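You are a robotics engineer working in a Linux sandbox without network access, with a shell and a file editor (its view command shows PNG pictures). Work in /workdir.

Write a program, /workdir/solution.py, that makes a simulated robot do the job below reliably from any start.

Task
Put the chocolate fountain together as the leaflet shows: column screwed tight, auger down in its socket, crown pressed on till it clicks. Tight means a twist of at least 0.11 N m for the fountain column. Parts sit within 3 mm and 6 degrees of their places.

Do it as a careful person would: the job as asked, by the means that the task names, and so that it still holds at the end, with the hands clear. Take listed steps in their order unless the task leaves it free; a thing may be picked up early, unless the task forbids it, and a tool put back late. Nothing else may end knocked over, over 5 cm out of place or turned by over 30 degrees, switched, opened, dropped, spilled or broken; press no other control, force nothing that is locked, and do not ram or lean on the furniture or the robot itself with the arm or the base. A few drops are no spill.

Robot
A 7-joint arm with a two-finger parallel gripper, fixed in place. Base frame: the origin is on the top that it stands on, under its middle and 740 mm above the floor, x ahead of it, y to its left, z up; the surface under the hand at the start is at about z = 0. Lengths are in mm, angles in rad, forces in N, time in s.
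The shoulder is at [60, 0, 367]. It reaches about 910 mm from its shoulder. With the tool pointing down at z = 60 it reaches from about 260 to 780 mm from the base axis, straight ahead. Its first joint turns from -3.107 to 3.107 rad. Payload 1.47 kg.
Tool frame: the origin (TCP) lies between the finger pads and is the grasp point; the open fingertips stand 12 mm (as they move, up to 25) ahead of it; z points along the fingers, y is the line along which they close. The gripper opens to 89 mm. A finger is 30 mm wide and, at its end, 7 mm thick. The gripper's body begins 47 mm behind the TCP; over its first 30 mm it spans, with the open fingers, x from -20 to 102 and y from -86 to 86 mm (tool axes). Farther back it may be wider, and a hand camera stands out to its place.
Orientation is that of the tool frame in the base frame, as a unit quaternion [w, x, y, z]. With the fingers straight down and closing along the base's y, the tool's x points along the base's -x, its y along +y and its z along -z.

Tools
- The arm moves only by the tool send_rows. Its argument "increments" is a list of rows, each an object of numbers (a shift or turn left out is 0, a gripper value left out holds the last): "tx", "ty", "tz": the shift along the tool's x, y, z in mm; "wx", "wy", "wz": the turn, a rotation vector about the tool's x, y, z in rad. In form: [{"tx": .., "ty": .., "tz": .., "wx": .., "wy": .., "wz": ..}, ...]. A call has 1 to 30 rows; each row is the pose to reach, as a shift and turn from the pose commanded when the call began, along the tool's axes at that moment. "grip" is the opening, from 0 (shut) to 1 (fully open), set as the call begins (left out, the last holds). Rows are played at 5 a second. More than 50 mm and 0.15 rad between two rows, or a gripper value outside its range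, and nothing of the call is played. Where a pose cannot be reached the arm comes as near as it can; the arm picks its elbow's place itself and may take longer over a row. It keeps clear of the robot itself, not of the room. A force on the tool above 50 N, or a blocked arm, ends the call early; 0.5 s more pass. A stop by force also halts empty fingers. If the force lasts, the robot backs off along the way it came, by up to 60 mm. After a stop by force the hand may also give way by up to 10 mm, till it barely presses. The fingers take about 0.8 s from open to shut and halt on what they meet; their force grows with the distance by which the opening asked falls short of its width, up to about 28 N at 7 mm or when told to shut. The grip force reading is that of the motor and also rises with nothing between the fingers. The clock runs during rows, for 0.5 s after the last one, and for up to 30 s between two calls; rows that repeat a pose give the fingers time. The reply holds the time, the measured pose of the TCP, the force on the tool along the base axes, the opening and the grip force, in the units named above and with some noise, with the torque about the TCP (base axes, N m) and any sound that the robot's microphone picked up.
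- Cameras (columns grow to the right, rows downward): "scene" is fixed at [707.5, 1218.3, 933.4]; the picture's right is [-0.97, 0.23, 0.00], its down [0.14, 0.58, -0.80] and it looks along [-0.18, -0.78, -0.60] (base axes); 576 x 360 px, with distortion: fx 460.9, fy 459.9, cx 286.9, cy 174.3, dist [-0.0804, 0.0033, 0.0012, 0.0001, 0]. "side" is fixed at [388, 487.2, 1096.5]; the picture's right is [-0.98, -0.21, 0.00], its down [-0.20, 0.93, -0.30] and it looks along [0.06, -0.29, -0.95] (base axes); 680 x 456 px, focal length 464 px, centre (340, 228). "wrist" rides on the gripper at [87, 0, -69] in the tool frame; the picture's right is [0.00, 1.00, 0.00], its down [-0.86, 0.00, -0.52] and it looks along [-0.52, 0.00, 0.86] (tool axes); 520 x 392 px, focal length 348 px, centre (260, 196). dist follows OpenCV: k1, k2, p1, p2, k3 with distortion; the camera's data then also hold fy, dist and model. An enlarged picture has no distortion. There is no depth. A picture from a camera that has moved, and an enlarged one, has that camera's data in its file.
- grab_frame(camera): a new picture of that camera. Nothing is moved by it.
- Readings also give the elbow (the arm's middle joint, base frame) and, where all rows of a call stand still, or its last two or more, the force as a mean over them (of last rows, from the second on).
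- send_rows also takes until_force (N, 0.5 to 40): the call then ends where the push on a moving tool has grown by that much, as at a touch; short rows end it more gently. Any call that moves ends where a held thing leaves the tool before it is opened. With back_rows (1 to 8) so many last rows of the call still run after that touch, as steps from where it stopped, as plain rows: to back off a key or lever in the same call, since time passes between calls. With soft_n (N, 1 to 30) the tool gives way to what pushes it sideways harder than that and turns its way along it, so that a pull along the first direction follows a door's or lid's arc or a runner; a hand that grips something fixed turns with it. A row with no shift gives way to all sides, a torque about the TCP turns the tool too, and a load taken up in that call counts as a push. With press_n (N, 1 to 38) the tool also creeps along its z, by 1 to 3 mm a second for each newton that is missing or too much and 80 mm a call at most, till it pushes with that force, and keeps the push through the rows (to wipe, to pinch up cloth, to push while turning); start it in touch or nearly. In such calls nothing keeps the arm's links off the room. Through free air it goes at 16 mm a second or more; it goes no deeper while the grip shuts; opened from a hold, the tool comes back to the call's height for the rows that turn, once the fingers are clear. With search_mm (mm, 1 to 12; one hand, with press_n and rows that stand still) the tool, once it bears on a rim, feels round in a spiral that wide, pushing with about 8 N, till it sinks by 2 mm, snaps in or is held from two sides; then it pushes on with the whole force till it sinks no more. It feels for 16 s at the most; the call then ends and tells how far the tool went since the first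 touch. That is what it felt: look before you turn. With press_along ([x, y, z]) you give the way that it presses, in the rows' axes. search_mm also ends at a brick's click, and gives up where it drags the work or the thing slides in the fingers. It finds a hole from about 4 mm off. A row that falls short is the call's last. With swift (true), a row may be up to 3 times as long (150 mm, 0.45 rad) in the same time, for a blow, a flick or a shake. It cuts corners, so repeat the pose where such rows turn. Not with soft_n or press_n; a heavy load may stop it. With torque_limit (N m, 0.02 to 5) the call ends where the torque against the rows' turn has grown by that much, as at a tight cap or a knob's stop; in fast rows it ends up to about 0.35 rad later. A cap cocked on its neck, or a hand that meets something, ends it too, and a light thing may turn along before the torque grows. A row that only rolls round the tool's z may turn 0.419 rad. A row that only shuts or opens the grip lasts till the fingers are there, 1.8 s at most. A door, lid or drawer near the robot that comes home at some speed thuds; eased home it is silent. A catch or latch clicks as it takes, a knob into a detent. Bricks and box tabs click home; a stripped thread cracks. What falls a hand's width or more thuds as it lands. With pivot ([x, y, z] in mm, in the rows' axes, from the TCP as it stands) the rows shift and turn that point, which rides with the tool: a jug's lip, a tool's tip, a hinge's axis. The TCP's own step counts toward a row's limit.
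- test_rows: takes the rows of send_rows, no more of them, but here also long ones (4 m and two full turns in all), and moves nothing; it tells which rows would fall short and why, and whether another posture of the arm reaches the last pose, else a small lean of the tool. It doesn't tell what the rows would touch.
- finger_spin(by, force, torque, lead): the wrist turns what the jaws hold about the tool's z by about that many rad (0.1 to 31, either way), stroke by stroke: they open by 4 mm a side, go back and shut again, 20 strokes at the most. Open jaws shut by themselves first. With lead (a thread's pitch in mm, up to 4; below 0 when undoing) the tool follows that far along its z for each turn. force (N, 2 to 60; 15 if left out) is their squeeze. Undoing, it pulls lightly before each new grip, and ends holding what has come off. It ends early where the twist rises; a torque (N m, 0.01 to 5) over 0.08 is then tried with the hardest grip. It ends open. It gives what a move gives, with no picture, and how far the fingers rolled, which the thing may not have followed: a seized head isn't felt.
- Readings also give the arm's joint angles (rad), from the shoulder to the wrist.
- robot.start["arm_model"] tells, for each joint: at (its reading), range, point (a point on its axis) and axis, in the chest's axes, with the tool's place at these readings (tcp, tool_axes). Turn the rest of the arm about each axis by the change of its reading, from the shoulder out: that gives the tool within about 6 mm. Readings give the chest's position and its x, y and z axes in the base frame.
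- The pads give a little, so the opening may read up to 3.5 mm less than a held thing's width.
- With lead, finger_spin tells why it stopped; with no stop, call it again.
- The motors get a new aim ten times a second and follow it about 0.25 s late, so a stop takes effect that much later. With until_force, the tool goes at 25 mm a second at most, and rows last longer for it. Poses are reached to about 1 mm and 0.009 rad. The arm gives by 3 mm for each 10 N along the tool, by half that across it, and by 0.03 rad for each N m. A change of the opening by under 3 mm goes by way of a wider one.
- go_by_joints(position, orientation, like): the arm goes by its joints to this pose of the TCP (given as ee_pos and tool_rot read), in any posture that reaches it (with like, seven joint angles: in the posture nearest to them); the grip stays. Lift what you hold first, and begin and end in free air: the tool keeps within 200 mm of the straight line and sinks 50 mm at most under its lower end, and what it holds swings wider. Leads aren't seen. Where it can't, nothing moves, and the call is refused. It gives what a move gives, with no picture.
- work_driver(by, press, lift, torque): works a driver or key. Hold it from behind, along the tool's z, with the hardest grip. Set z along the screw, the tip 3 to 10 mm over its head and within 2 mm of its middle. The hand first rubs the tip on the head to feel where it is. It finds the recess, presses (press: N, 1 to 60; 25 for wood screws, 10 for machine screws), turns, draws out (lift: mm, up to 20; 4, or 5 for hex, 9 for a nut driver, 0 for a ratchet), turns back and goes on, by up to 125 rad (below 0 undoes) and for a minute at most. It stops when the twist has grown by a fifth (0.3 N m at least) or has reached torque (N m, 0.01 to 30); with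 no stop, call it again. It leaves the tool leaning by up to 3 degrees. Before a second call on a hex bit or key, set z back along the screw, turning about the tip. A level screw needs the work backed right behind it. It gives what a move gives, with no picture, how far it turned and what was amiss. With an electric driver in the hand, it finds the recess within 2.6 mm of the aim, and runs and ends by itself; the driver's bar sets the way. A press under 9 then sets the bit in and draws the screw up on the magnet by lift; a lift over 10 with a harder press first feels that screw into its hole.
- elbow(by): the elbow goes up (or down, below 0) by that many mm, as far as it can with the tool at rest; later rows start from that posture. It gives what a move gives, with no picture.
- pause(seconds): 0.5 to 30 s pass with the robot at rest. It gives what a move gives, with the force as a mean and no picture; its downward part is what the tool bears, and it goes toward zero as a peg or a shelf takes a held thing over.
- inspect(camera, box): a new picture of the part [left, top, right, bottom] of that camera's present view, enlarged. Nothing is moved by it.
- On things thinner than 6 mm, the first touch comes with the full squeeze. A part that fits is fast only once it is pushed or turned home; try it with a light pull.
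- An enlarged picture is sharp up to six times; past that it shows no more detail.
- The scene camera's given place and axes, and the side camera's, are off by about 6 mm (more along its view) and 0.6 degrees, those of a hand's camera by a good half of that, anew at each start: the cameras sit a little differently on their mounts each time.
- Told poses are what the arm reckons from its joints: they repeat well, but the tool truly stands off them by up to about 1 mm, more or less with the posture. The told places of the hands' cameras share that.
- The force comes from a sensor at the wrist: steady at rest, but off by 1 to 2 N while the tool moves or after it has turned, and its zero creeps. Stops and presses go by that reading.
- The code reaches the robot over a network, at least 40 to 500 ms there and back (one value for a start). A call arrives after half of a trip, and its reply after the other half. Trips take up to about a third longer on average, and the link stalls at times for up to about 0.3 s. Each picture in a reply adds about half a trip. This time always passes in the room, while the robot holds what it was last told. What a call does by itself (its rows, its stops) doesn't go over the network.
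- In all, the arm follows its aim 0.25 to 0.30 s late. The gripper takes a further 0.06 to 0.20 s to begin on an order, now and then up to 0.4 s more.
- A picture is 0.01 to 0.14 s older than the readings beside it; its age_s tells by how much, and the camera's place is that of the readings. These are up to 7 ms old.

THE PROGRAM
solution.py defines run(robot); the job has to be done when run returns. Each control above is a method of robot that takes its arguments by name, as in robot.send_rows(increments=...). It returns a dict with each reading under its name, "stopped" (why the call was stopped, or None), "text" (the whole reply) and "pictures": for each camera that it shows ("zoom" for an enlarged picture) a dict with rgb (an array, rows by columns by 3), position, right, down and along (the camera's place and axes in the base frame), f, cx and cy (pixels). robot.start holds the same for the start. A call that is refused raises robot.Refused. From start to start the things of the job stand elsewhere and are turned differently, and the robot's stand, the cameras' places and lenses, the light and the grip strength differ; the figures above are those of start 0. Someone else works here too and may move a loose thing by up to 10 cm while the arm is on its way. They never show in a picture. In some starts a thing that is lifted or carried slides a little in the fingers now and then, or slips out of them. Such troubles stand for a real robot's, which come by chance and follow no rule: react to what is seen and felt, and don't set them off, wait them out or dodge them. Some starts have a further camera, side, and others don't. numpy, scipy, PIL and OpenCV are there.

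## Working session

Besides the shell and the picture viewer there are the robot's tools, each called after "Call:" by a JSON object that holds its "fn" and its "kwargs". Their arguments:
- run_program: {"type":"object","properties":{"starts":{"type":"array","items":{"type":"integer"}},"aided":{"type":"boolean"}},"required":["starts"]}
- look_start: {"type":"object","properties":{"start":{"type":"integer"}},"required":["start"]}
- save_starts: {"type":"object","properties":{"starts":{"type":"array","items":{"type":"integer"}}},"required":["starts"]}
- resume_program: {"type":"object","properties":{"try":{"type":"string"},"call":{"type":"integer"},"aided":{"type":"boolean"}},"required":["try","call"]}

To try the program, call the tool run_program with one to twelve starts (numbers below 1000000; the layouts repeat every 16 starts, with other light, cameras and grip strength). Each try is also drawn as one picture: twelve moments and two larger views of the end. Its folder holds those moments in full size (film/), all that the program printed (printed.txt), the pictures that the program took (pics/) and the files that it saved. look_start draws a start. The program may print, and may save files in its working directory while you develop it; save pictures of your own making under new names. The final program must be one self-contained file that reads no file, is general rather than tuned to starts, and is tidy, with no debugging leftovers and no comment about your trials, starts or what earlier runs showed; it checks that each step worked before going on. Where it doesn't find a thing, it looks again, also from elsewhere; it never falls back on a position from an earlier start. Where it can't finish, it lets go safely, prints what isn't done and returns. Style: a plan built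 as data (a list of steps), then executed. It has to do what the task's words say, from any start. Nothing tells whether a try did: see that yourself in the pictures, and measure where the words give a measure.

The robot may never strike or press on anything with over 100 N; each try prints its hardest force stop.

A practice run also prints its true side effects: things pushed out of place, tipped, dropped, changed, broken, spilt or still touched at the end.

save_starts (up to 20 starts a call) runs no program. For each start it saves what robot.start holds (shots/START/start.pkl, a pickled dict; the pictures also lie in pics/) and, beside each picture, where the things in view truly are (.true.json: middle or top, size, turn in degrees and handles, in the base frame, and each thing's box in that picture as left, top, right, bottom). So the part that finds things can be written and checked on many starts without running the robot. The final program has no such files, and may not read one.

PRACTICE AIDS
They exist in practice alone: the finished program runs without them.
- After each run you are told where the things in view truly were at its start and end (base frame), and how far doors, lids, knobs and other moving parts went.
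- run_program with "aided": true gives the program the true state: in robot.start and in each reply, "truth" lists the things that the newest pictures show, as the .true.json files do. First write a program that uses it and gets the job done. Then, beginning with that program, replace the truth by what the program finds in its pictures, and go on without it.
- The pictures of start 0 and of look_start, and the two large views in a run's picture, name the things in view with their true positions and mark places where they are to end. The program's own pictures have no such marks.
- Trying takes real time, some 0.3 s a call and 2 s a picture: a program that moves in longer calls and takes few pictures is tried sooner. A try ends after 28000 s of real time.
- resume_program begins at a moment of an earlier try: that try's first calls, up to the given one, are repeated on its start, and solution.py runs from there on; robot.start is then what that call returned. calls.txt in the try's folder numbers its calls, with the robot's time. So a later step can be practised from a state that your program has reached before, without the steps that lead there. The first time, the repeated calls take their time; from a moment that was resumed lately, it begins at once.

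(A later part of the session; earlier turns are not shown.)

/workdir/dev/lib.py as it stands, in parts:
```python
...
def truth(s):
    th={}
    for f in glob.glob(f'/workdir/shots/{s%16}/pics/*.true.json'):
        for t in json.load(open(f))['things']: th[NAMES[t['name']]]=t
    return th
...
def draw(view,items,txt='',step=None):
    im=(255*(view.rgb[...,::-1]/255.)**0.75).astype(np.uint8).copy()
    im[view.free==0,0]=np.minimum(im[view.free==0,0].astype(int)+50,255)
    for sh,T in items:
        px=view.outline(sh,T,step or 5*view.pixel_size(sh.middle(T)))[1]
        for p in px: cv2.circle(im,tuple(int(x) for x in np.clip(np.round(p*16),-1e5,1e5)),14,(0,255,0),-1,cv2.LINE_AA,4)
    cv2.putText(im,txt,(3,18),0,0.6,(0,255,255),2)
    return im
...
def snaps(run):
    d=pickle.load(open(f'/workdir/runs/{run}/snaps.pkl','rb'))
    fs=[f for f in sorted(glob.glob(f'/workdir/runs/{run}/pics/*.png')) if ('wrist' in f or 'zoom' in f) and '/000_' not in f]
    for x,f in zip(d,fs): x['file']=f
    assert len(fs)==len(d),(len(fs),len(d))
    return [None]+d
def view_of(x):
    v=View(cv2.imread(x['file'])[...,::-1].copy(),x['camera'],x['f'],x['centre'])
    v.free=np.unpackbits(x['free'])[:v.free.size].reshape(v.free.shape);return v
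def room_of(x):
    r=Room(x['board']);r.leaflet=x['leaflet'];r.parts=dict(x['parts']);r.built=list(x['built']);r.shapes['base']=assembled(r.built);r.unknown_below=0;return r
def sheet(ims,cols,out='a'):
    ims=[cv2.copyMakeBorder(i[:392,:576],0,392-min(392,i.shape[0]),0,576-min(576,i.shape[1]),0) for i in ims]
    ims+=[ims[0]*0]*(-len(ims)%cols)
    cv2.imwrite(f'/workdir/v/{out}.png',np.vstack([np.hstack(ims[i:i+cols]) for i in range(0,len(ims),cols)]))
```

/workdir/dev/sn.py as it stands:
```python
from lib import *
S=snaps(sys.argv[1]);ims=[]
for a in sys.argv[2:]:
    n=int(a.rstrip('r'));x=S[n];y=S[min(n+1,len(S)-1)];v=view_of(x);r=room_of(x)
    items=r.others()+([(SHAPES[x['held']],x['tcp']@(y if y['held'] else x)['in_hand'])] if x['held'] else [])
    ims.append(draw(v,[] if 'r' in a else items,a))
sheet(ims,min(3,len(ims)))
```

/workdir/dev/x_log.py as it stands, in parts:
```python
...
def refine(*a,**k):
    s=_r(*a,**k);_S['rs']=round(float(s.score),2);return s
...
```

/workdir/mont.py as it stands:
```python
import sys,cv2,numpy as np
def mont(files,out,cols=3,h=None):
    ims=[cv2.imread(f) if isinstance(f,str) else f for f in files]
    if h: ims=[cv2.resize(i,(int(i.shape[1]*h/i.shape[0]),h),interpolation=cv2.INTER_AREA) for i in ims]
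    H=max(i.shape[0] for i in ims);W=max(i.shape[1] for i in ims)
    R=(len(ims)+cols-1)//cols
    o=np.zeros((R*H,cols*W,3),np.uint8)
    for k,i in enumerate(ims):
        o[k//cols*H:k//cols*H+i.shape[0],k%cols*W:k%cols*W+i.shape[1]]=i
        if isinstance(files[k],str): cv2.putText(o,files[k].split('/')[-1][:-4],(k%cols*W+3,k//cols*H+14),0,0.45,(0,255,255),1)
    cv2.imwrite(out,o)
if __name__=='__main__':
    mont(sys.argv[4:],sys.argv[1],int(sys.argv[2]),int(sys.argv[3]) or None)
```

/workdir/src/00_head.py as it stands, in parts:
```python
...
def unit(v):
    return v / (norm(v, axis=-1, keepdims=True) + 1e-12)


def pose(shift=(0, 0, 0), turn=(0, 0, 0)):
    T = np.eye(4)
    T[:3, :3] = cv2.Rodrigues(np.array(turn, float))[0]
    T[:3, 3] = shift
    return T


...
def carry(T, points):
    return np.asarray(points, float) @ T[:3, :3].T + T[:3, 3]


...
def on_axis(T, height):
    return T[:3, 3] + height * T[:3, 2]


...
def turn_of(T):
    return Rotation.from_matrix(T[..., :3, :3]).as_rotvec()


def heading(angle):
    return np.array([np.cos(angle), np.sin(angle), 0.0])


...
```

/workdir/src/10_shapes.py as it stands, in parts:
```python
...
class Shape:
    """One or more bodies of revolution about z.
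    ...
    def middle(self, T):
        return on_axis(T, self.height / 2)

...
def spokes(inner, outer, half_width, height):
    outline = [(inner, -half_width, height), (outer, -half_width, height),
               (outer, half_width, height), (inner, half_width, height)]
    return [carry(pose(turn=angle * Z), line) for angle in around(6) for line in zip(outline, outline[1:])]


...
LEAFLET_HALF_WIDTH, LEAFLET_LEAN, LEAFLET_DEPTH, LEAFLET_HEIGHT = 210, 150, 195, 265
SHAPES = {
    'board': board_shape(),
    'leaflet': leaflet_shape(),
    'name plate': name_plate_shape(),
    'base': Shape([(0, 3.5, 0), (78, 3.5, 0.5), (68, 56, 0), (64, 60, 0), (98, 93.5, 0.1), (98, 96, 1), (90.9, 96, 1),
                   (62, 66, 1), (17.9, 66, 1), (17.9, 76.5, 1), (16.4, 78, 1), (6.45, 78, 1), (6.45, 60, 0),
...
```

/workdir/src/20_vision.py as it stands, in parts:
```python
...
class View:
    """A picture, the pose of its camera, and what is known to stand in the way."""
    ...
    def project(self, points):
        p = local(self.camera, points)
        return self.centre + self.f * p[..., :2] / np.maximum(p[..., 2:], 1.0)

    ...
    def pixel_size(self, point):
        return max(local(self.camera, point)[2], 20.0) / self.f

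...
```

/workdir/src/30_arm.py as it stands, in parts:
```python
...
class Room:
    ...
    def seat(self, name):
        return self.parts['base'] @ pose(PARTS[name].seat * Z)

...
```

```bash
cd /workdir; sed -n '/== lower the auger/,$p' runs/025_start14/log.txt | cut -c1-170 | head -62; echo; sed -n '/== set the col/,/== screw/p;/== put on the large/,/== put on the med/p' runs/025_start1/log.txt | cut -c1-170; grep -h "joints off" runs/025*/log.txt | head
```

```text
 279.7 == lower the auger into its socket call 112
 284.7  spot#28 auger 0.55 [ 663.6 -330.9  109.9] ax[0.1 0.7] t0.7 yaw72 d [-0.9 -0.8 -0. ]
 290.2  spot#29 auger 0.57 [ 664.7 -330.8  109.4] ax[-0. -0.] t0.0 yaw73 d [ 1.1  0.2 -0.6]
 301.1  spot#30 auger 0.56 [ 664.5 -330.8  109.4] ax[0.1 0.1] t0.1 yaw59 d [-0.2 -0.1 -0. ]
 311.0  picked auger True lean -0 gap 12.5
 312.5  hand#31 True 0.56 d [ 0.2 -0.3  0. ] [-0.   0.1 -0. ] y0.5 gap 12.5
 315.0   joints off [-0.03, -0.0, 0.06, 0.01, -0.04, -0.01, 0.02]
 317.1   joints off [-0.07, -0.0, 0.07, 0.0, -0.0, -0.0, 0.0]
 318.6  hand#32 True 0.58 d [ 0.1 -0.2 -0.5] [ 0.1 -0.1 -0. ] y0.2 gap 12.5
 320.9  fount#33 True 0.79 d [ 0.7  0.2 -0. ]
 329.8  hand#34 True 0.59 d [-0.  -0.2  0.1] [ 0.1  0.  -0. ] y0.1 gap 12.5
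 332.1  fount#35 True 0.7 d [-0.7  0.6 -0. ]
 363.2   call 150 send_rows stopped in row 28: TOUCH None [] [499.2, -229.7, 271.3] F [-0.3, -0.1, 0.4] M [0.01, -0.01, 0.01] gap 12.5 
 363.2  lower ('auger', 0) True -0.1
 377.5  misfit#37 auger [0.  0.3] [0.84, 0.47] [ 499.5 -230.5   10. ] ax[-0.1 -0. ] t0.1 yaw180
 377.5 == put on the large tier call 158
 382.7  spot#38 large tier 0.67 [ 800.4 -232.8   26.6] ax[ 0.1 -0.5] t0.5 yaw-0 d [-0.3  0.3  0.1]
 387.7  spot#39 large tier 0.72 [ 800.9 -233.2   27.4] ax[-0.1 -0.1] t0.1 yaw-0 d [ 0.5 -0.3  0.8]
 397.0  spot#40 large tier 0.65 [ 801.2 -233.3   27.1] ax[-0.1 -0.1] t0.1 yaw-0 d [ 0.3 -0.1 -0.3]
 407.8  picked large tier True lean 45 gap 52.1
 409.4  hand#41 True 0.67 d [-0.1  0.6 -0.1] [ 0.  -0.1 -0. ] y-0.0 gap 52.1
 416.3  hand#42 True 0.55 d [ 0.1 -0.  -0.1] [-0.  -0.1  0. ] y-0.1 gap 52.1
 418.6  fount#43 True 0.67 d [ 0.   0.4 -0. ]
 427.6  hand#44 True 0.53 d [0. 0. 0.] [-0.   0.1  0. ] y-0.0 gap 52.1
 430.1  fount#45 True 0.56 d [ 0.2 -0.2  0.1]
 437.8   call 188 send_rows stopped in row 30: TOUCH None [] [504.8, -227.6, 167.8] F [-0.1, -0.1, 0.0] M [-0.01, -0.02, 0.01] gap 52.1 
 437.8  lower ('large tier', 0) True 0.1
 451.0  misfit#47 large tier [0.4 0.1] [0.58, 0.58] [ 499.8 -230.    10.1] ax[-0.1  0. ] t0.1 yaw180
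 451.0 == put on the medium tier call 196
 459.4  spot#48 medium tier 0.77 [ 193.7 -309.7   25.4] ax[-0.2 -0.1] t0.2 yaw-0 d [ 0.2  0.5 -0.4]
 462.9   joints off [0.06, 0.0, -0.06, -0.0, 0.0, 0.0, -0.0]
 466.1  spot#49 medium tier 0.80 [ 194.  -310.1   25.5] ax[-0.1  0.1] t0.2 yaw-0 d [ 0.3 -0.4  0.1]
 475.3  spot#50 medium tier 0.82 [ 193.7 -309.7   25.5] ax[-0.   0.1] t0.1 yaw-0 d [-0.3  0.4 -0. ]
 483.6  picked medium tier True lean 30 gap 45.5
 485.3  hand#51 True 0.81 d [ 0.1  0.1 -0.1] [ 0.1 -0.2 -0.1] y0.0 gap 45.5
 490.4   call 216 go_by_joints the held thing left the tool None [] [434.9, -120.1, 405.4] F [0.0, -0.1, 0.0] M [0.0, 0.0, 0.0] gap 0.0 
 494.0   joints off [-0.1, 0.0, 0.1, -0.0, -0.01, 0.0, 0.01]
 497.7  spot#52 medium tier 0.07 [443.4 -81.4  29.1] ax[ -7.5 -24.8] t26.9 yaw1 d [ 6.7 28.2 -0. ]
 503.0  search medium tier (0, 9) 1 [(0.23, array([ 349., -220.,   32.])), (0.22, array([ 319., -244.,   34.]))] 1s
 509.1  spot#54 medium tier 0.15 [ 335.9 -232.8   32. ] ax[17.7 10.8] t21.2 yaw0 d [-12.9 -12.7   0.1]
 513.0   joints off [0.17, -0.0, -0.18, 0.0, 0.02, -0.0, -0.01]
 514.6  spot#55 medium tier 0.19 [ 332.7 -229.8   33.7] ax[1.9 1.8] t2.6 yaw0 d [13.7 14.6 -0. ]
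 517.3   joints off [0.18, 0.0, -0.18, 0.0, 0.02, -0.0, -0.01]
 518.8  spot#56 medium tier 0.22 [ 326.2 -236.2   27.3] ax[ 10. -24.] t27.0 yaw3 d [12.1 10.   0.2]
 518.8  search medium tier (180,) 1 [(0.39, array([ 337., -231.,   29.])), (0.27, array([ 329., -235.,   24.]))] 1s
 523.5   joints off [0.1, -0.0, -0.1, -0.0, -0.0, -0.0, 0.01]
 526.5   joints off [-0.05, -0.0, 0.06, 0.0, -0.01, -0.0, 0.01]
 528.0  spot#57 medium tier 0.65 [ 338.5 -230.6   31.5] ax[-1.9 16. ] t163.7 yaw0 d [1.8 0.3 2.4]
 528.0 !! pick there is no free way for the arm
 531.0   joints off [-0.05, -0.0, 0.06, 0.0, -0.01, -0.0, 0.01]
 532.6  spot#58 medium tier 0.66 [ 338.4 -230.3   31.9] ax[-1.9 16.1] t163.6 yaw0 d [-0.   0.3  0.4]
 532.6 !! pick there is no free way for the arm
 535.5   joints off [-0.05, -0.0, 0.06, 0.0, -0.01, -0.0, 0.0]
 537.0  spot#59 medium tier 0.66 [ 338.5 -230.3   32.1] ax[-1.8 16.1] t163.6 yaw0 d [0.1 0.1 0.1]
 537.0 !! pick there is no free way for the arm
 540.1   joints off [-0.05, -0.0, 0.06, 0.0, -0.01, 0.0, 0.0]
 541.7  spot#60 medium tier 0.66 [ 338.3 -230.4   32.2] ax[-1.9 16.1] t163.6 yaw0 d [-0.2 -0.1  0.1]
 541.7 !! pick there is no free way for the arm
 544.5   joints off [-0.05, -0.0, 0.06, 0.0, -0.01, 0.0, 0.01]
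 546.1  spot#61 medium tier 0.67 [ 338.3 -230.4   32.2] ax[-1.9 16.1] t163.6 yaw0 d [-0.  0.  0.]
 546.1 !! pick there is no free way for the arm
 546.1 == take the hand away call 248

  85.0 == set the column on the base call 54
 104.7  spot#16 column 0.66 [ 412.5 -377.1   92.5] ax[-0.1  0. ] t0.1 yaw-0 d [ 0.1 -0.2 -2.1]
 108.3  spot#17 column 0.75 [ 412.1 -376.2   92.8] ax[0.2 0. ] t0.2 yaw-0 d [-0.4  0.8  0.3]
 116.5  spot#18 column 0.72 [ 412.2 -376.3   92.3] ax[0.  0.1] t0.1 yaw-0 d [ 0.1 -0.1 -0.5]
 124.9  picked column True lean 0 gap 31.9
 126.0  hand#19 False 0.25 d [0. 0. 0.] [-0.  0.  0.] y0.6 gap 31.9
 127.4  hand#20 False 0.25 d [0. 0. 0.] [-0.  0.  0.] y0.6 gap 31.9
 128.9  hand#21 True 0.25 d [-13.8  -0.3  13.3] [-0.  -0.1 -0. ] y0.3 gap 31.9
 134.8  hand#22 True 0.32 d [12.4 -0.1  8.5] [-0.  -0.7 -0. ] y0.2 gap 31.9
 136.2  fount#23 True 0.78 d [-0.2  0.2 -0. ]
 142.1  hand#24 True 0.7 d [1.2 0.1 4.9] [-0.   0.7 -0. ] y0.3 gap 31.9
 143.7  fount#25 True 0.8 d [-0.2 -0.3 -0. ]
 148.1   call 95 send_rows stopped in row 5: TOUCH None [] [415.5, -192.4, 271.0] F [0.0, 0.2, -1.9] M [-0.04, -0.01, 0.01] gap 31.9 
 148.1  lower ('column', 0) False 11.5
 150.2  hand#26 True 0.69 d [-0.4  0.  -0. ] [-0.  -0.1  0. ] y0.3 gap 31.9
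 151.7  fount#27 True 0.77 d [ 0. -0. -0.]
 157.4   call 104 send_rows stopped in row 11: TOUCH None [] [415.3, -191.2, 265.6] F [0.4, -0.6, -2.8] M [0.03, -0.03, 0.01] gap 31.9 
 157.4  lower ('column', 0) True 6.2
 169.0  misfit#29 column [6.2 0.1] [0.78, 0.61] [ 414.9 -191.5   10.2] ax[0.1 0. ] t0.1 yaw-89
 169.0 == screw the column tight call 112
 338.6 == put on the large tier call 176
 342.9  spot#43 large tier 0.71 [ 677.3 -219.5   27.4] ax[-0.  -0.1] t0.1 yaw0 d [0.8 0.5 0.2]
 346.2  spot#44 large tier 0.74 [ 676.9 -219.3   27.7] ax[0.1 0.1] t0.2 yaw0 d [-0.4  0.2  0.4]
 353.6  spot#45 large tier 0.64 [ 676.5 -219.3   27.7] ax[ 0.1 -0.2] t0.2 yaw0 d [-0.4 -0.  -0. ]
 362.9   call 192 send_rows stopped in row 15: the held thing left the tool None [] [677.8, -213.6, 130.0] F [0.1, -0.1, -0.1] M [-0.02, 0.01, -0.01] gap 0.0 
 362.9 !! pick lifting the large tier was stopped: stopped in row 15: the held thing left the tool; the commanded pose is now the measured one
 368.0  spot#46 large tier 0.71 [ 677.8 -219.6   27.7] ax[-0.1 -0.1] t0.1 yaw0 d [ 1.4 -0.6 -0.1]
 371.3  spot#47 large tier 0.74 [ 676.8 -219.2   27.6] ax[0.2 0.1] t0.2 yaw0 d [-1.   0.4 -0.1]
 378.7  spot#48 large tier 0.64 [ 676.7 -218.9   27.3] ax[ 0.  -0.5] t0.5 yaw0 d [-0.   0.3 -0.3]
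 387.1  picked large tier True lean 45 gap 51.2
 388.2  hand#49 True 0.66 d [-0.4 -0.1  0. ] [-0.  -0.4  0. ] y-0.1 gap 51.2
 393.3  hand#50 True 0.66 d [ 0.1  0.  -0.3] [-0. -0.  0.] y-0.0 gap 51.2
 394.7  fount#51 True 0.59 d [ 0.8  0.5 -0. ]
 404.9  hand#52 True 0.55 d [-0.2 -0.   0.1] [ 0.  -0.3 -0. ] y-0.0 gap 51.2
 406.4  fount#53 True 0.66 d [-0.1 -0.3 -0. ]
 415.6   call 229 send_rows stopped in row 29: TOUCH None [] [419.3, -193.6, 168.6] F [0.1, 0.0, 0.3] M [0.02, 0.03, 0.01] gap 51.2 
 415.6  lower ('large tier', 0) True 0.1
 426.4  misfit#55 large tier [0.3 0.2] [0.66, 0.55] [ 415.  -191.6   10.3] ax[ 0. -0.] t0.0 yaw-89
 426.4 == put on the medium tier call 237
  16.1   joints off [0.1, 0.0, -0.1, -0.0, -0.01, 0.0, 0.01]
  22.7   joints off [0.06, 0.0, -0.05, -0.0, -0.01, 0.01, 0.01]
  30.8   joints off [0.1, -0.01, -0.08, 0.0, -0.03, -0.02, 0.05]
  35.9   joints off [-0.17, 0.01, 0.17, -0.01, -0.01, 0.0, 0.01]
  73.0   joints off [0.09, 0.0, -0.09, -0.0, -0.0, 0.0, -0.0]
 431.1   joints off [0.07, -0.0, -0.08, 0.0, -0.0, -0.0, 0.0]
 458.7   joints off [0.08, -0.0, -0.09, 0.0, 0.01, -0.0, -0.01]
 495.4   joints off [-0.08, -0.0, 0.08, 0.0, 0.01, -0.0, -0.01]
 524.4   joints off [-0.14, 0.0, 0.14, -0.0, -0.01, 0.0, 0.01]
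 637.2   joints off [0.08, 0.0, -0.08, -0.0, 0.01, 0.0, -0.01]
```

```bash
cd /workdir && sed -n '/== set the crown/,$p' runs/025_start1/log.txt | grep -v "joints off" | cut -c1-150; grep -h "misfit.*guide" runs/025_start[49]/log.txt | cut -c1-100; cat > dev/t13.py <<'E'
from lib import *
import re
ims=[]
for run,n in (('025_start14',28),('025_start14',29),('025_start14',30)):
    S=snaps(run);v=view_of(S[n]);T=S[n+1]['parts'].get('auger',S[n]['parts']['auger'])
    c=v.project(on_axis(T,165));k=v.pixel_size(on_axis(T,165))*520/60
    M=np.array([[k,0,260-k*c[0]],[0,k,196-k*c[1]]]);w=View(cv2.warpAffine(v.rgb,M,(520,392),flags=cv2.INTER_CUBIC),v.camera,v.f*k,v.centre*k+M[:,2])
    im=draw(w,[(SHAPES['auger'],T)],str(n),1.5)
    for a in range(0,360,30): cv2.putText(im,str(a),tuple(w.project(on_axis(T,166)+14*heading(np.radians(a+180))).astype(int)),0,.35,(255,0,0))
    ims.append(im)
for run in ('025_start1','025_start4','025_start9'):
    S=snaps(run);n=int(re.findall(r'misfit#(\d+) guide \[inf',open(f'/workdir/runs/{run}/log.txt').read())[0])
    ims.append(draw(view_of(S[n]),[(SHAPES['guide'],room_of(S[n]).seat('guide'))],run,3))
sheet(ims,3)
E
python3 dev/t13.py
```

```text
 558.6 == set the crown on the column call 327
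 563.7  spot#76 crown 0.84 [ 704.2 -339.2   25.1] ax[-0.1  0.1] t0.1 yaw-0 d [ 1.   1.4 -0.6]
 569.2  spot#77 crown 0.84 [ 703.5 -339.6   25. ] ax[0.2 0.1] t0.2 yaw-0 d [-0.7 -0.4 -0.1]
 578.3  spot#78 crown 0.85 [ 703.6 -339.4   24.9] ax[ 0.3 -0. ] t0.3 yaw-0 d [ 0.1  0.2 -0.1]
 586.5  picked crown True lean -20 gap 54.0
 587.7  hand#79 True 0.77 d [-0.1 -0.5 -0. ] [-0.1 -0.  -0. ] y-0.1 gap 54.0
 593.0  hand#80 True 0.78 d [-0.2  0.   0. ] [-0. -0. -0.] y-0.1 gap 54.0
 594.6  fount#81 True 0.49 d [ 0.1 -1.  -0. ]
 601.2  hand#82 True 0.79 d [ 0.1  0.  -0. ] [0.  0.1 0. ] y-0.1 gap 54.0
 603.0  fount#83 True 0.52 d [ 0.3  0.1 -0. ]
 608.0   call 365 send_rows stopped in row 8: TOUCH None [] [414.0, -192.3, 278.3] F [-0.3, 0.0, -0.3] M [0.03, 0.0, 0.01] gap 54.0 
 608.0  lower ('crown', 0) False 10.6
 610.2  hand#84 True 0.77 d [-0.3 -0.  -0.1] [ 0.  -0.7  0. ] y-0.1 gap 54.0
 611.8  fount#85 True 0.52 d [-0.   0.3 -0. ]
 618.5   call 374 send_rows stopped in row 16: TOUCH snap [] [413.3, -192.0, 267.7] F [0.5, 0.1, -1.5] M [-0.18, -0.1, 0.02] gap 54.0 
 618.5  lower ('crown', 0) True -0.0
 630.5  misfit#87 crown [0.2 0.2] [0.57, 0.79] [ 415.5 -191.9   10.1] ax[0. 0.] t0.0 yaw-89
 630.5 == press the crown till it clicks call 382
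 634.5  misfit#89 crown [0.2 0.2] [0.58, 0.8] [ 415.3 -191.9   10. ] ax[0. 0.] t0.0 yaw-89
 634.5 == put on the auger guide call 387
 638.3  spot#90 guide 0.62 [ 261.4 -313.1   24.5] ax[ 0.2 -0.4] t0.4 yaw95 d [-1.5  0.3 -0.9]
 641.8  spot#91 guide 0.75 [ 261.2 -312.2   23.7] ax[ 0.3 -0.1] t0.3 yaw95 d [-0.2  0.9 -0.8]
 650.7  spot#92 guide 0.63 [ 261.1 -312.1   23.7] ax[ 0.5 -0.1] t0.5 yaw96 d [-0.1  0.1  0. ]
 659.1  picked guide True lean 0 gap 24.1
 660.3  hand#93 True 0.59 d [ 0.8 -0.1 -0.2] [0.2 2.8 0.1] y0.2 gap 24.1
 666.2  hand#94 True 0.6 d [-0.4 -0.1 -0.3] [-0.  -2.2  0.2] y0.1 gap 24.1
 667.7  fount#95 True 0.62 d [-0.3  0.7 -0. ]
 673.2  hand#96 True 0.54 d [0.1 0.1 0.7] [0.  2.2 0. ] y0.2 gap 24.1
 674.7  fount#97 True 0.61 d [-0.1  0.  -0. ]
 682.0   call 425 send_rows stopped in row 19: TOUCH None [] [416.5, -191.3, 290.6] F [-0.4, 0.0, 0.3] M [0.01, -0.04, -0.01] gap 24.1 
 682.0  lower ('guide', 0) True -1.0
 693.7  misfit#99 guide [1.4 0.2] [0.52, 0.6] [ 415.2 -191.    10.2] ax[-0.1 -0. ] t0.1 yaw-89
 693.7 == check the fountain call 433
 699.4  misfit#101 large tier [0.5 0.4] [0.6, 0.73] [ 415.5 -191.4   10. ] ax[ 0. -0.] t0.0 yaw-89
 703.6  misfit#103 medium tier [0.3 0.2] [0.59, 0.77] [ 415.3 -191.3   10.1] ax[0. 0.] t0.1 yaw-89
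 707.9  misfit#105 small tier [0.2 0.1] [0.57, 0.74] [ 415.2 -191.9   10.3] ax[0.  0.1] t0.1 yaw-89
 712.2  misfit#107 crown [0.3 0.2] [0.62, 0.58] [ 415.2 -191.2   10.3] ax[0.1 0.1] t0.1 yaw-89
 716.4  misfit#109 guide [inf inf] [0.6, 0.29] [ 415.1 -191.3   10.5] ax[ 0. -0.] t0.0 yaw-89
 725.0  misfit#111 large tier [0.6 0.2] [0.6, 0.75] [ 415.  -191.3   10.4] ax[-0.  0.] t0.0 yaw-89
 730.1  misfit#113 medium tier [0.4 0.2] [0.58, 0.67] [ 415.9 -191.7   10.4] ax[-0.1  0.1] t0.1 yaw-89
 734.4  misfit#115 small tier [0.2 0. ] [0.57, 0.72] [ 415.7 -191.7   10.4] ax[-0.1  0.1] t0.2 yaw-89
 738.6  misfit#117 crown [0.1 0.2] [0.6, 0.65] [ 415.8 -191.7   10.4] ax[-0.2  0.1] t0.2 yaw-89
 742.9  misfit#119 guide [0.5 0.1] [0.59, 0.51] [ 415.6 -191.7   10.3] ax[-0.1  0.1] t0.2 yaw-89
 742.9 == take the hand away call 484
 694.3  misfit#89 guide [inf inf] [0.52, 0.32] [ 400.5 -230.2   10. ] ax[-0.2 -0. ] t0.2 yaw180
 703.3  misfit#92 guide [inf inf] [0.52, 0.31] [ 400.1 -230.4   10. ] ax[-0.2 -0. ] t0.2 yaw180
 810.9  misfit#105 guide [0.3 0.3] [0.54, 0.64] [ 400.1 -230.3   10. ] ax[-0.2  0. ] t0.2 yaw180
 838.1  misfit#115 guide [0.4 0.4] [0.56, 0.62] [ 400.5 -230.5   10.1] ax[-0.2 -0.1] t0.2 yaw180
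 658.6  misfit#94 guide [inf inf] [0.55, 0.23] [ 449.9 -180.6   10.3] ax[-0. -0.] t0.0 yaw180
 666.4  misfit#97 guide [inf inf] [0.55, 0.23] [ 450.8 -180.7   10.3] ax[-0.1  0.1] t0.1 yaw180
 765.9  misfit#110 guide [inf inf] [0.56, 0.33] [ 450.5 -180.6   10.3] ax[-0.1 -0. ] t0.1 yaw180
 773.7  misfit#113 guide [0.3 0.8] [0.57, 0.39] [ 449.9 -180.7   10.3] ax[-0.  0.] t0.0 yaw180
 796.8  misfit#123 guide [0.2 0.4] [0.64, 0.56] [ 450.2 -180.9   10.1] ax[-0. -0.] t0.0 yaw180
```

View /workdir/v/a.png

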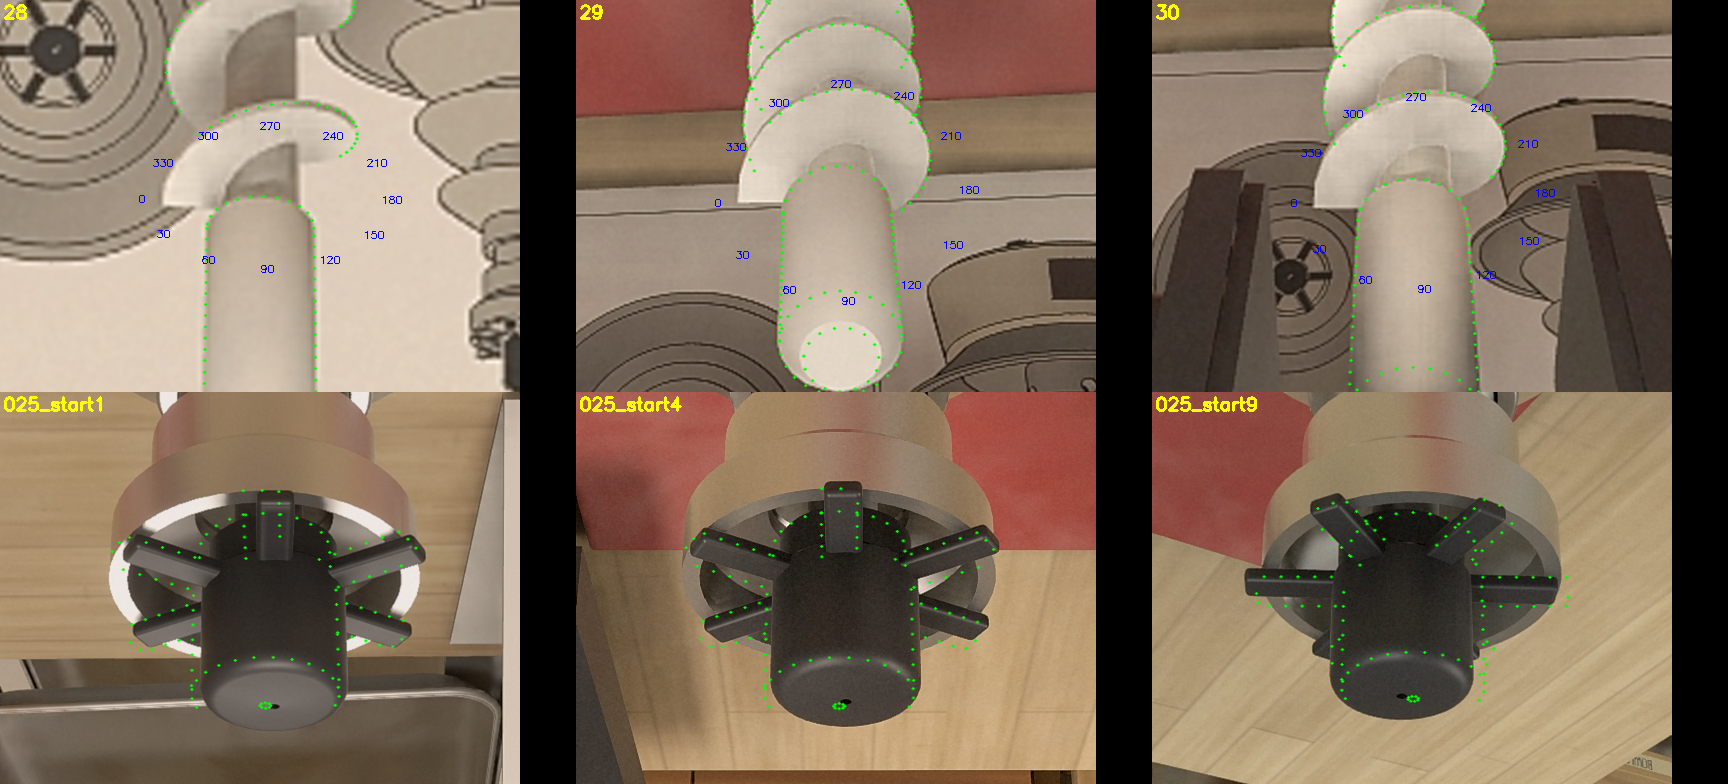

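```bash
cd /workdir && cat > dev/t13.py <<'E'
from lib import *
ims=[]
up=unit(np.array([0,LEAFLET_LEAN,LEAFLET_HEIGHT]))
xs=np.arange(-45,205,.2);ss=np.arange(140,0,-.2)
P=xs[None,:,None]*X+ss[:,None,None]*up
for run,n in (('021_start14',27),):
    S=snaps(run);v=view_of(S[n]);ims.append(cv2.remap(v.rgb[...,::-1].copy(),v.project(carry(S[n]['leaflet'],P)).astype(np.float32),None,cv2.INTER_CUBIC))
cv2.imwrite('/workdir/v/a.png',np.vstack(ims))
E
python3 dev/t13.py; ls v | tr '\n' ' '
```

```text
a.png b.png starts0.png starts1.png starts2.png starts3.png 
```

View /workdir/v/a.png

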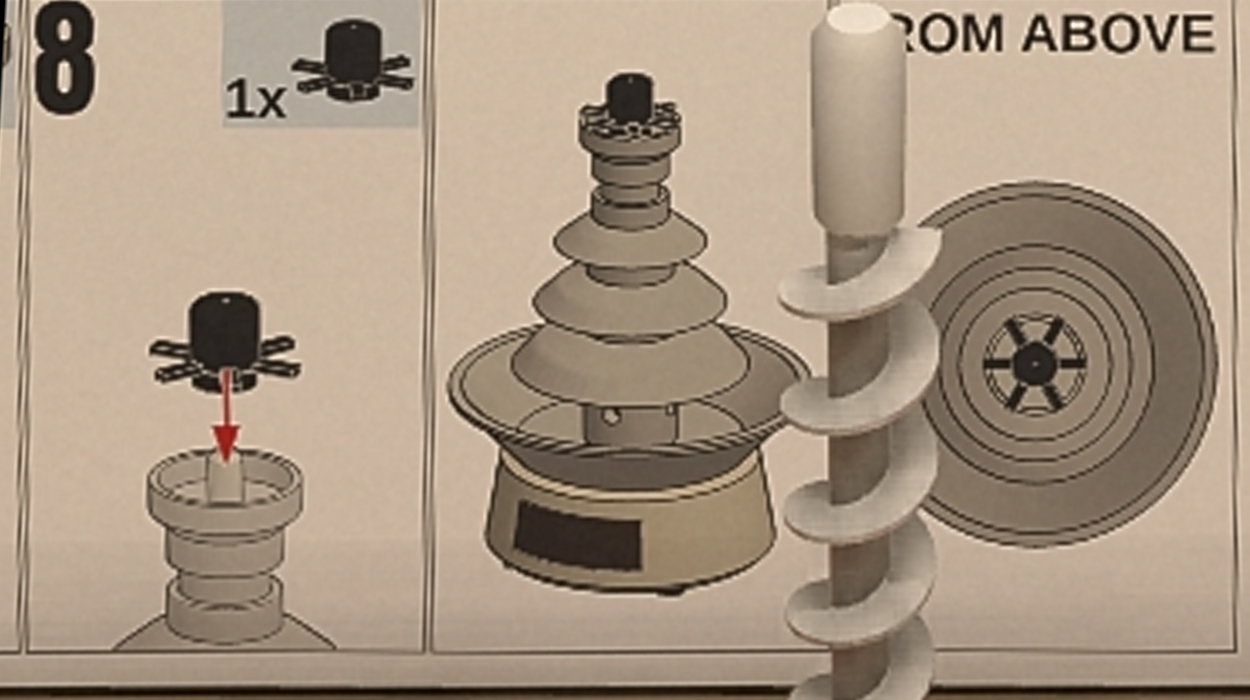

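```bash
cd /workdir && cat > dev/t9.py <<'E'
from lib import *
import re
name=sys.argv[1]
def flight(R,top):
    points=[R*heading(-a)+(top-20*a/(2*np.pi))*Z for a in np.arange(163)[::-1]*np.pi/12]
    return list(zip(points,points[1:]))+8*[(points[-1]-.5*X,(6,0,top+.5))]
def mka(R,top,th,r,rc,hc,low):
    return Shape([(0, 0, 0), (5, 0, 0.3), (5, 18, 0), (R, 18, 1), (R, 26, 1), (9, 26, 0), (9, 160, 0),
                    (4.5, 160, 0), (4.5, 167.5, 0), (r, low, 0.5), (r, hc, 0.5), (rc, 200, 1), (0, 200, 0)],
                   fins=flight(R,top), fin_thickness=th,spin_period=2 * np.pi,
                   envelope=[(0, 0), (5, 0), (5, 18), (11, 18), (11, 166), (6, 169), (6, 200), (0, 200)])
def mkg(r,R,w,h,th,hc,r0,rh):
    return Shape([(r0, 0, 0.3), (r0, 7, 0), (r, 7, 0), (r, hc, 0.7), (10.5, 31, 0), (rh, 31, 0.5),
                    (rh, 26, 0), (6.6, 26, 0), (6.6, 0, 0.5)],
                   fins=spokes(r+.1, R, w, h), fin_thickness=th, spin_period=np.pi / 3,
                   envelope=[(0, 0), (12, 0), (12, 7), (28, 7), (28, 11), (12.4, 11), (12.4, 31), (0, 31)])
mk,p,st={'auger':(mka,[11.4,166.5,.4,6.1,3.8,197,169.5],[.1,.3,.4,.1,.2,.5,.5]),'guide':(mkg,[12.4,27.9,2.85,9,2.5,29,11.5,.9],[.1,.2,.1,.3,.4,.4,.4,.1])}[name]
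D=[]
for run in glob.glob('/workdir/runs/02[15]_*'):
    run=run[14:];S=snaps(run);t=truth(int(run.split('start')[1]))[name]
    for n in [int(n) for n in re.findall(r'spot#(\d+) '+name,open(f'/workdir/runs/{run}/log.txt').read())][:3]:
        T=S[n+1]['parts'].get(name,S[n]['parts'][name]);D.append((view_of(S[n]),pose(SHAPES[name].middle(T)*[1,1,0]+10*Z,np.radians(t['yaw'])*Z),[(SHAPES['holder'],S[n]['parts']['holder'])]))
def ev(p,show=False):
    sh=mk(*p);o=[]
    for v,T,ot in D:
        a=refine([v],sh,T,ot,slack=(30,30,.02,1e-4,1e-4,1e-4))
        if not show: o.append(a.score);continue
        b=refine([v],sh,a.pose@pose(turn=.1*Z),ot,slack=(30,30,1,.5,.5,.5));u=unit((v.eye-T[:3,3])*[1,1,0])
        o.append((a.score,b.score,np.degrees(b.pose[:3,2]@u),b.pose[2,3]-10,np.degrees(turn_of(inv(T)@b.pose)[2])))
    if show: o=np.array(o).reshape(-1,3,5);print(np.array(p),'\n',o.mean(0).T.ravel(),'\n',o.std(0).T.ravel())
    return np.mean(o)
ev(p,1);best=ev(p)
for rnd in range(4):
  for i in range(len(p)):
    for d in (1,-1):
        q=list(p);q[i]+=d*st[i]/(1+(rnd>2));e=ev(q)
        if e>best: p,best=q,e;break
ev(p,1)
E
python3 dev/t9.py auger >/tmp/a & python3 dev/t9.py guide; wait; cat /tmp/a
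```

```text
[12.4  27.9   2.85  9.    2.5  29.   11.5   0.9 ] 
 [ 0.61  0.65  0.56  0.65  0.72  0.64  0.12  0.38  0.26 -1.33 -1.43 -1.2   0.24  0.24  0.43] 
 [0.03 0.   0.02 0.02 0.02 0.02 0.16 0.23 0.2  0.26 0.08 0.26 0.16 0.18 0.16]
[12.3  27.7   2.8   9.    2.1  28.4  11.1   0.75] 
 [ 0.68  0.74  0.66  0.7   0.76  0.68 -0.1   0.   -0.11  0.18  0.12 -0.09  0.27  0.25  0.36] 
 [0.04 0.02 0.01 0.03 0.01 0.02 0.09 0.09 0.03 0.04 0.06 0.13 0.2  0.14 0.19]
[ 11.4 166.5   0.4   6.1   3.8 197.  169.5] 
 [ 0.47  0.53  0.49  0.54  0.59  0.55  0.23  0.22  0.26 -0.39 -0.24 -0.23 -3.11 -0.1   1.21] 
 [0.12 0.02 0.02 0.15 0.03 0.03 0.33 0.11 0.07 0.34 0.2  0.18 2.33 1.97 2.97]
[ 11.35 166.5   -0.4    6.25   4.   196.5  169.5 ] 
 [0.57 0.6  0.54 0.6  0.64 0.58 0.48 0.2  0.29 0.22 0.03 0.05 1.05 2.46 2.67] 
 [0.02 0.03 0.04 0.02 0.02 0.04 0.08 0.11 0.07 0.2  0.2  0.1  0.84 2.65 1.97]
```

```bash
cd /workdir && python3 - <<'E'
s=open('dev/t9.py').read()
s=s[:s.index('ev(p,1);best')]+'''
for R,top,th in ((11.45,166.4,0),(11.5,166.3,-.4),(11.55,166.3,-.8),(11.55,166.1,-.8),(11.6,166.3,-1.2)): ev([R,top,th,6.25,4,196.5,169.5],1)
'''
open('dev/t9b.py','w').write(s)
E
python3 dev/t9b.py auger; python3 dev/sn.py 025_start1 19 22 24
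```

```text
[ 11.45 166.4    0.     6.25   4.   196.5  169.5 ] 
 [ 0.48  0.56  0.51  0.55  0.62  0.59  0.15  0.17  0.16 -0.41 -0.58 -0.52 -2.02  2.64  2.35] 
 [0.14 0.02 0.03 0.15 0.02 0.03 0.4  0.11 0.07 0.33 0.13 0.08 2.98 4.8  3.29]
[ 11.5  166.3   -0.4    6.25   4.   196.5  169.5 ] 
 [ 0.5   0.56  0.52  0.55  0.62  0.59  0.14  0.17  0.19 -0.41 -0.69 -0.45 -0.94  2.46  1.98] 
 [0.14 0.03 0.03 0.15 0.02 0.03 0.54 0.12 0.07 0.23 0.21 0.12 5.86 2.76 1.72]
[ 11.55 166.3   -0.8    6.25   4.   196.5  169.5 ] 
 [ 0.49  0.55  0.51  0.53  0.61  0.58  0.16  0.18  0.2  -0.26 -0.75 -0.52  1.25  3.24  3.91] 
 [0.14 0.02 0.03 0.15 0.02 0.03 0.6  0.11 0.07 0.2  0.17 0.14 4.33 3.73 2.54]
[ 11.55 166.1   -0.8    6.25   4.   196.5  169.5 ] 
 [ 0.49  0.56  0.52  0.52  0.61  0.59  0.23  0.17  0.18 -0.3  -0.8  -0.56  3.39  2.39  2.89] 
 [0.13 0.02 0.03 0.15 0.02 0.03 0.42 0.11 0.07 0.24 0.22 0.15 0.92 2.41 1.78]
[ 11.6  166.3   -1.2    6.25   4.   196.5  169.5 ] 
 [ 0.5   0.54  0.5   0.56  0.61  0.57  0.43  0.18  0.2  -0.06 -0.8  -0.55  4.19  4.48  5.5 ] 
 [0.05 0.02 0.02 0.02 0.01 0.03 0.06 0.11 0.07 0.21 0.19 0.12 0.86 4.66 2.74]
```

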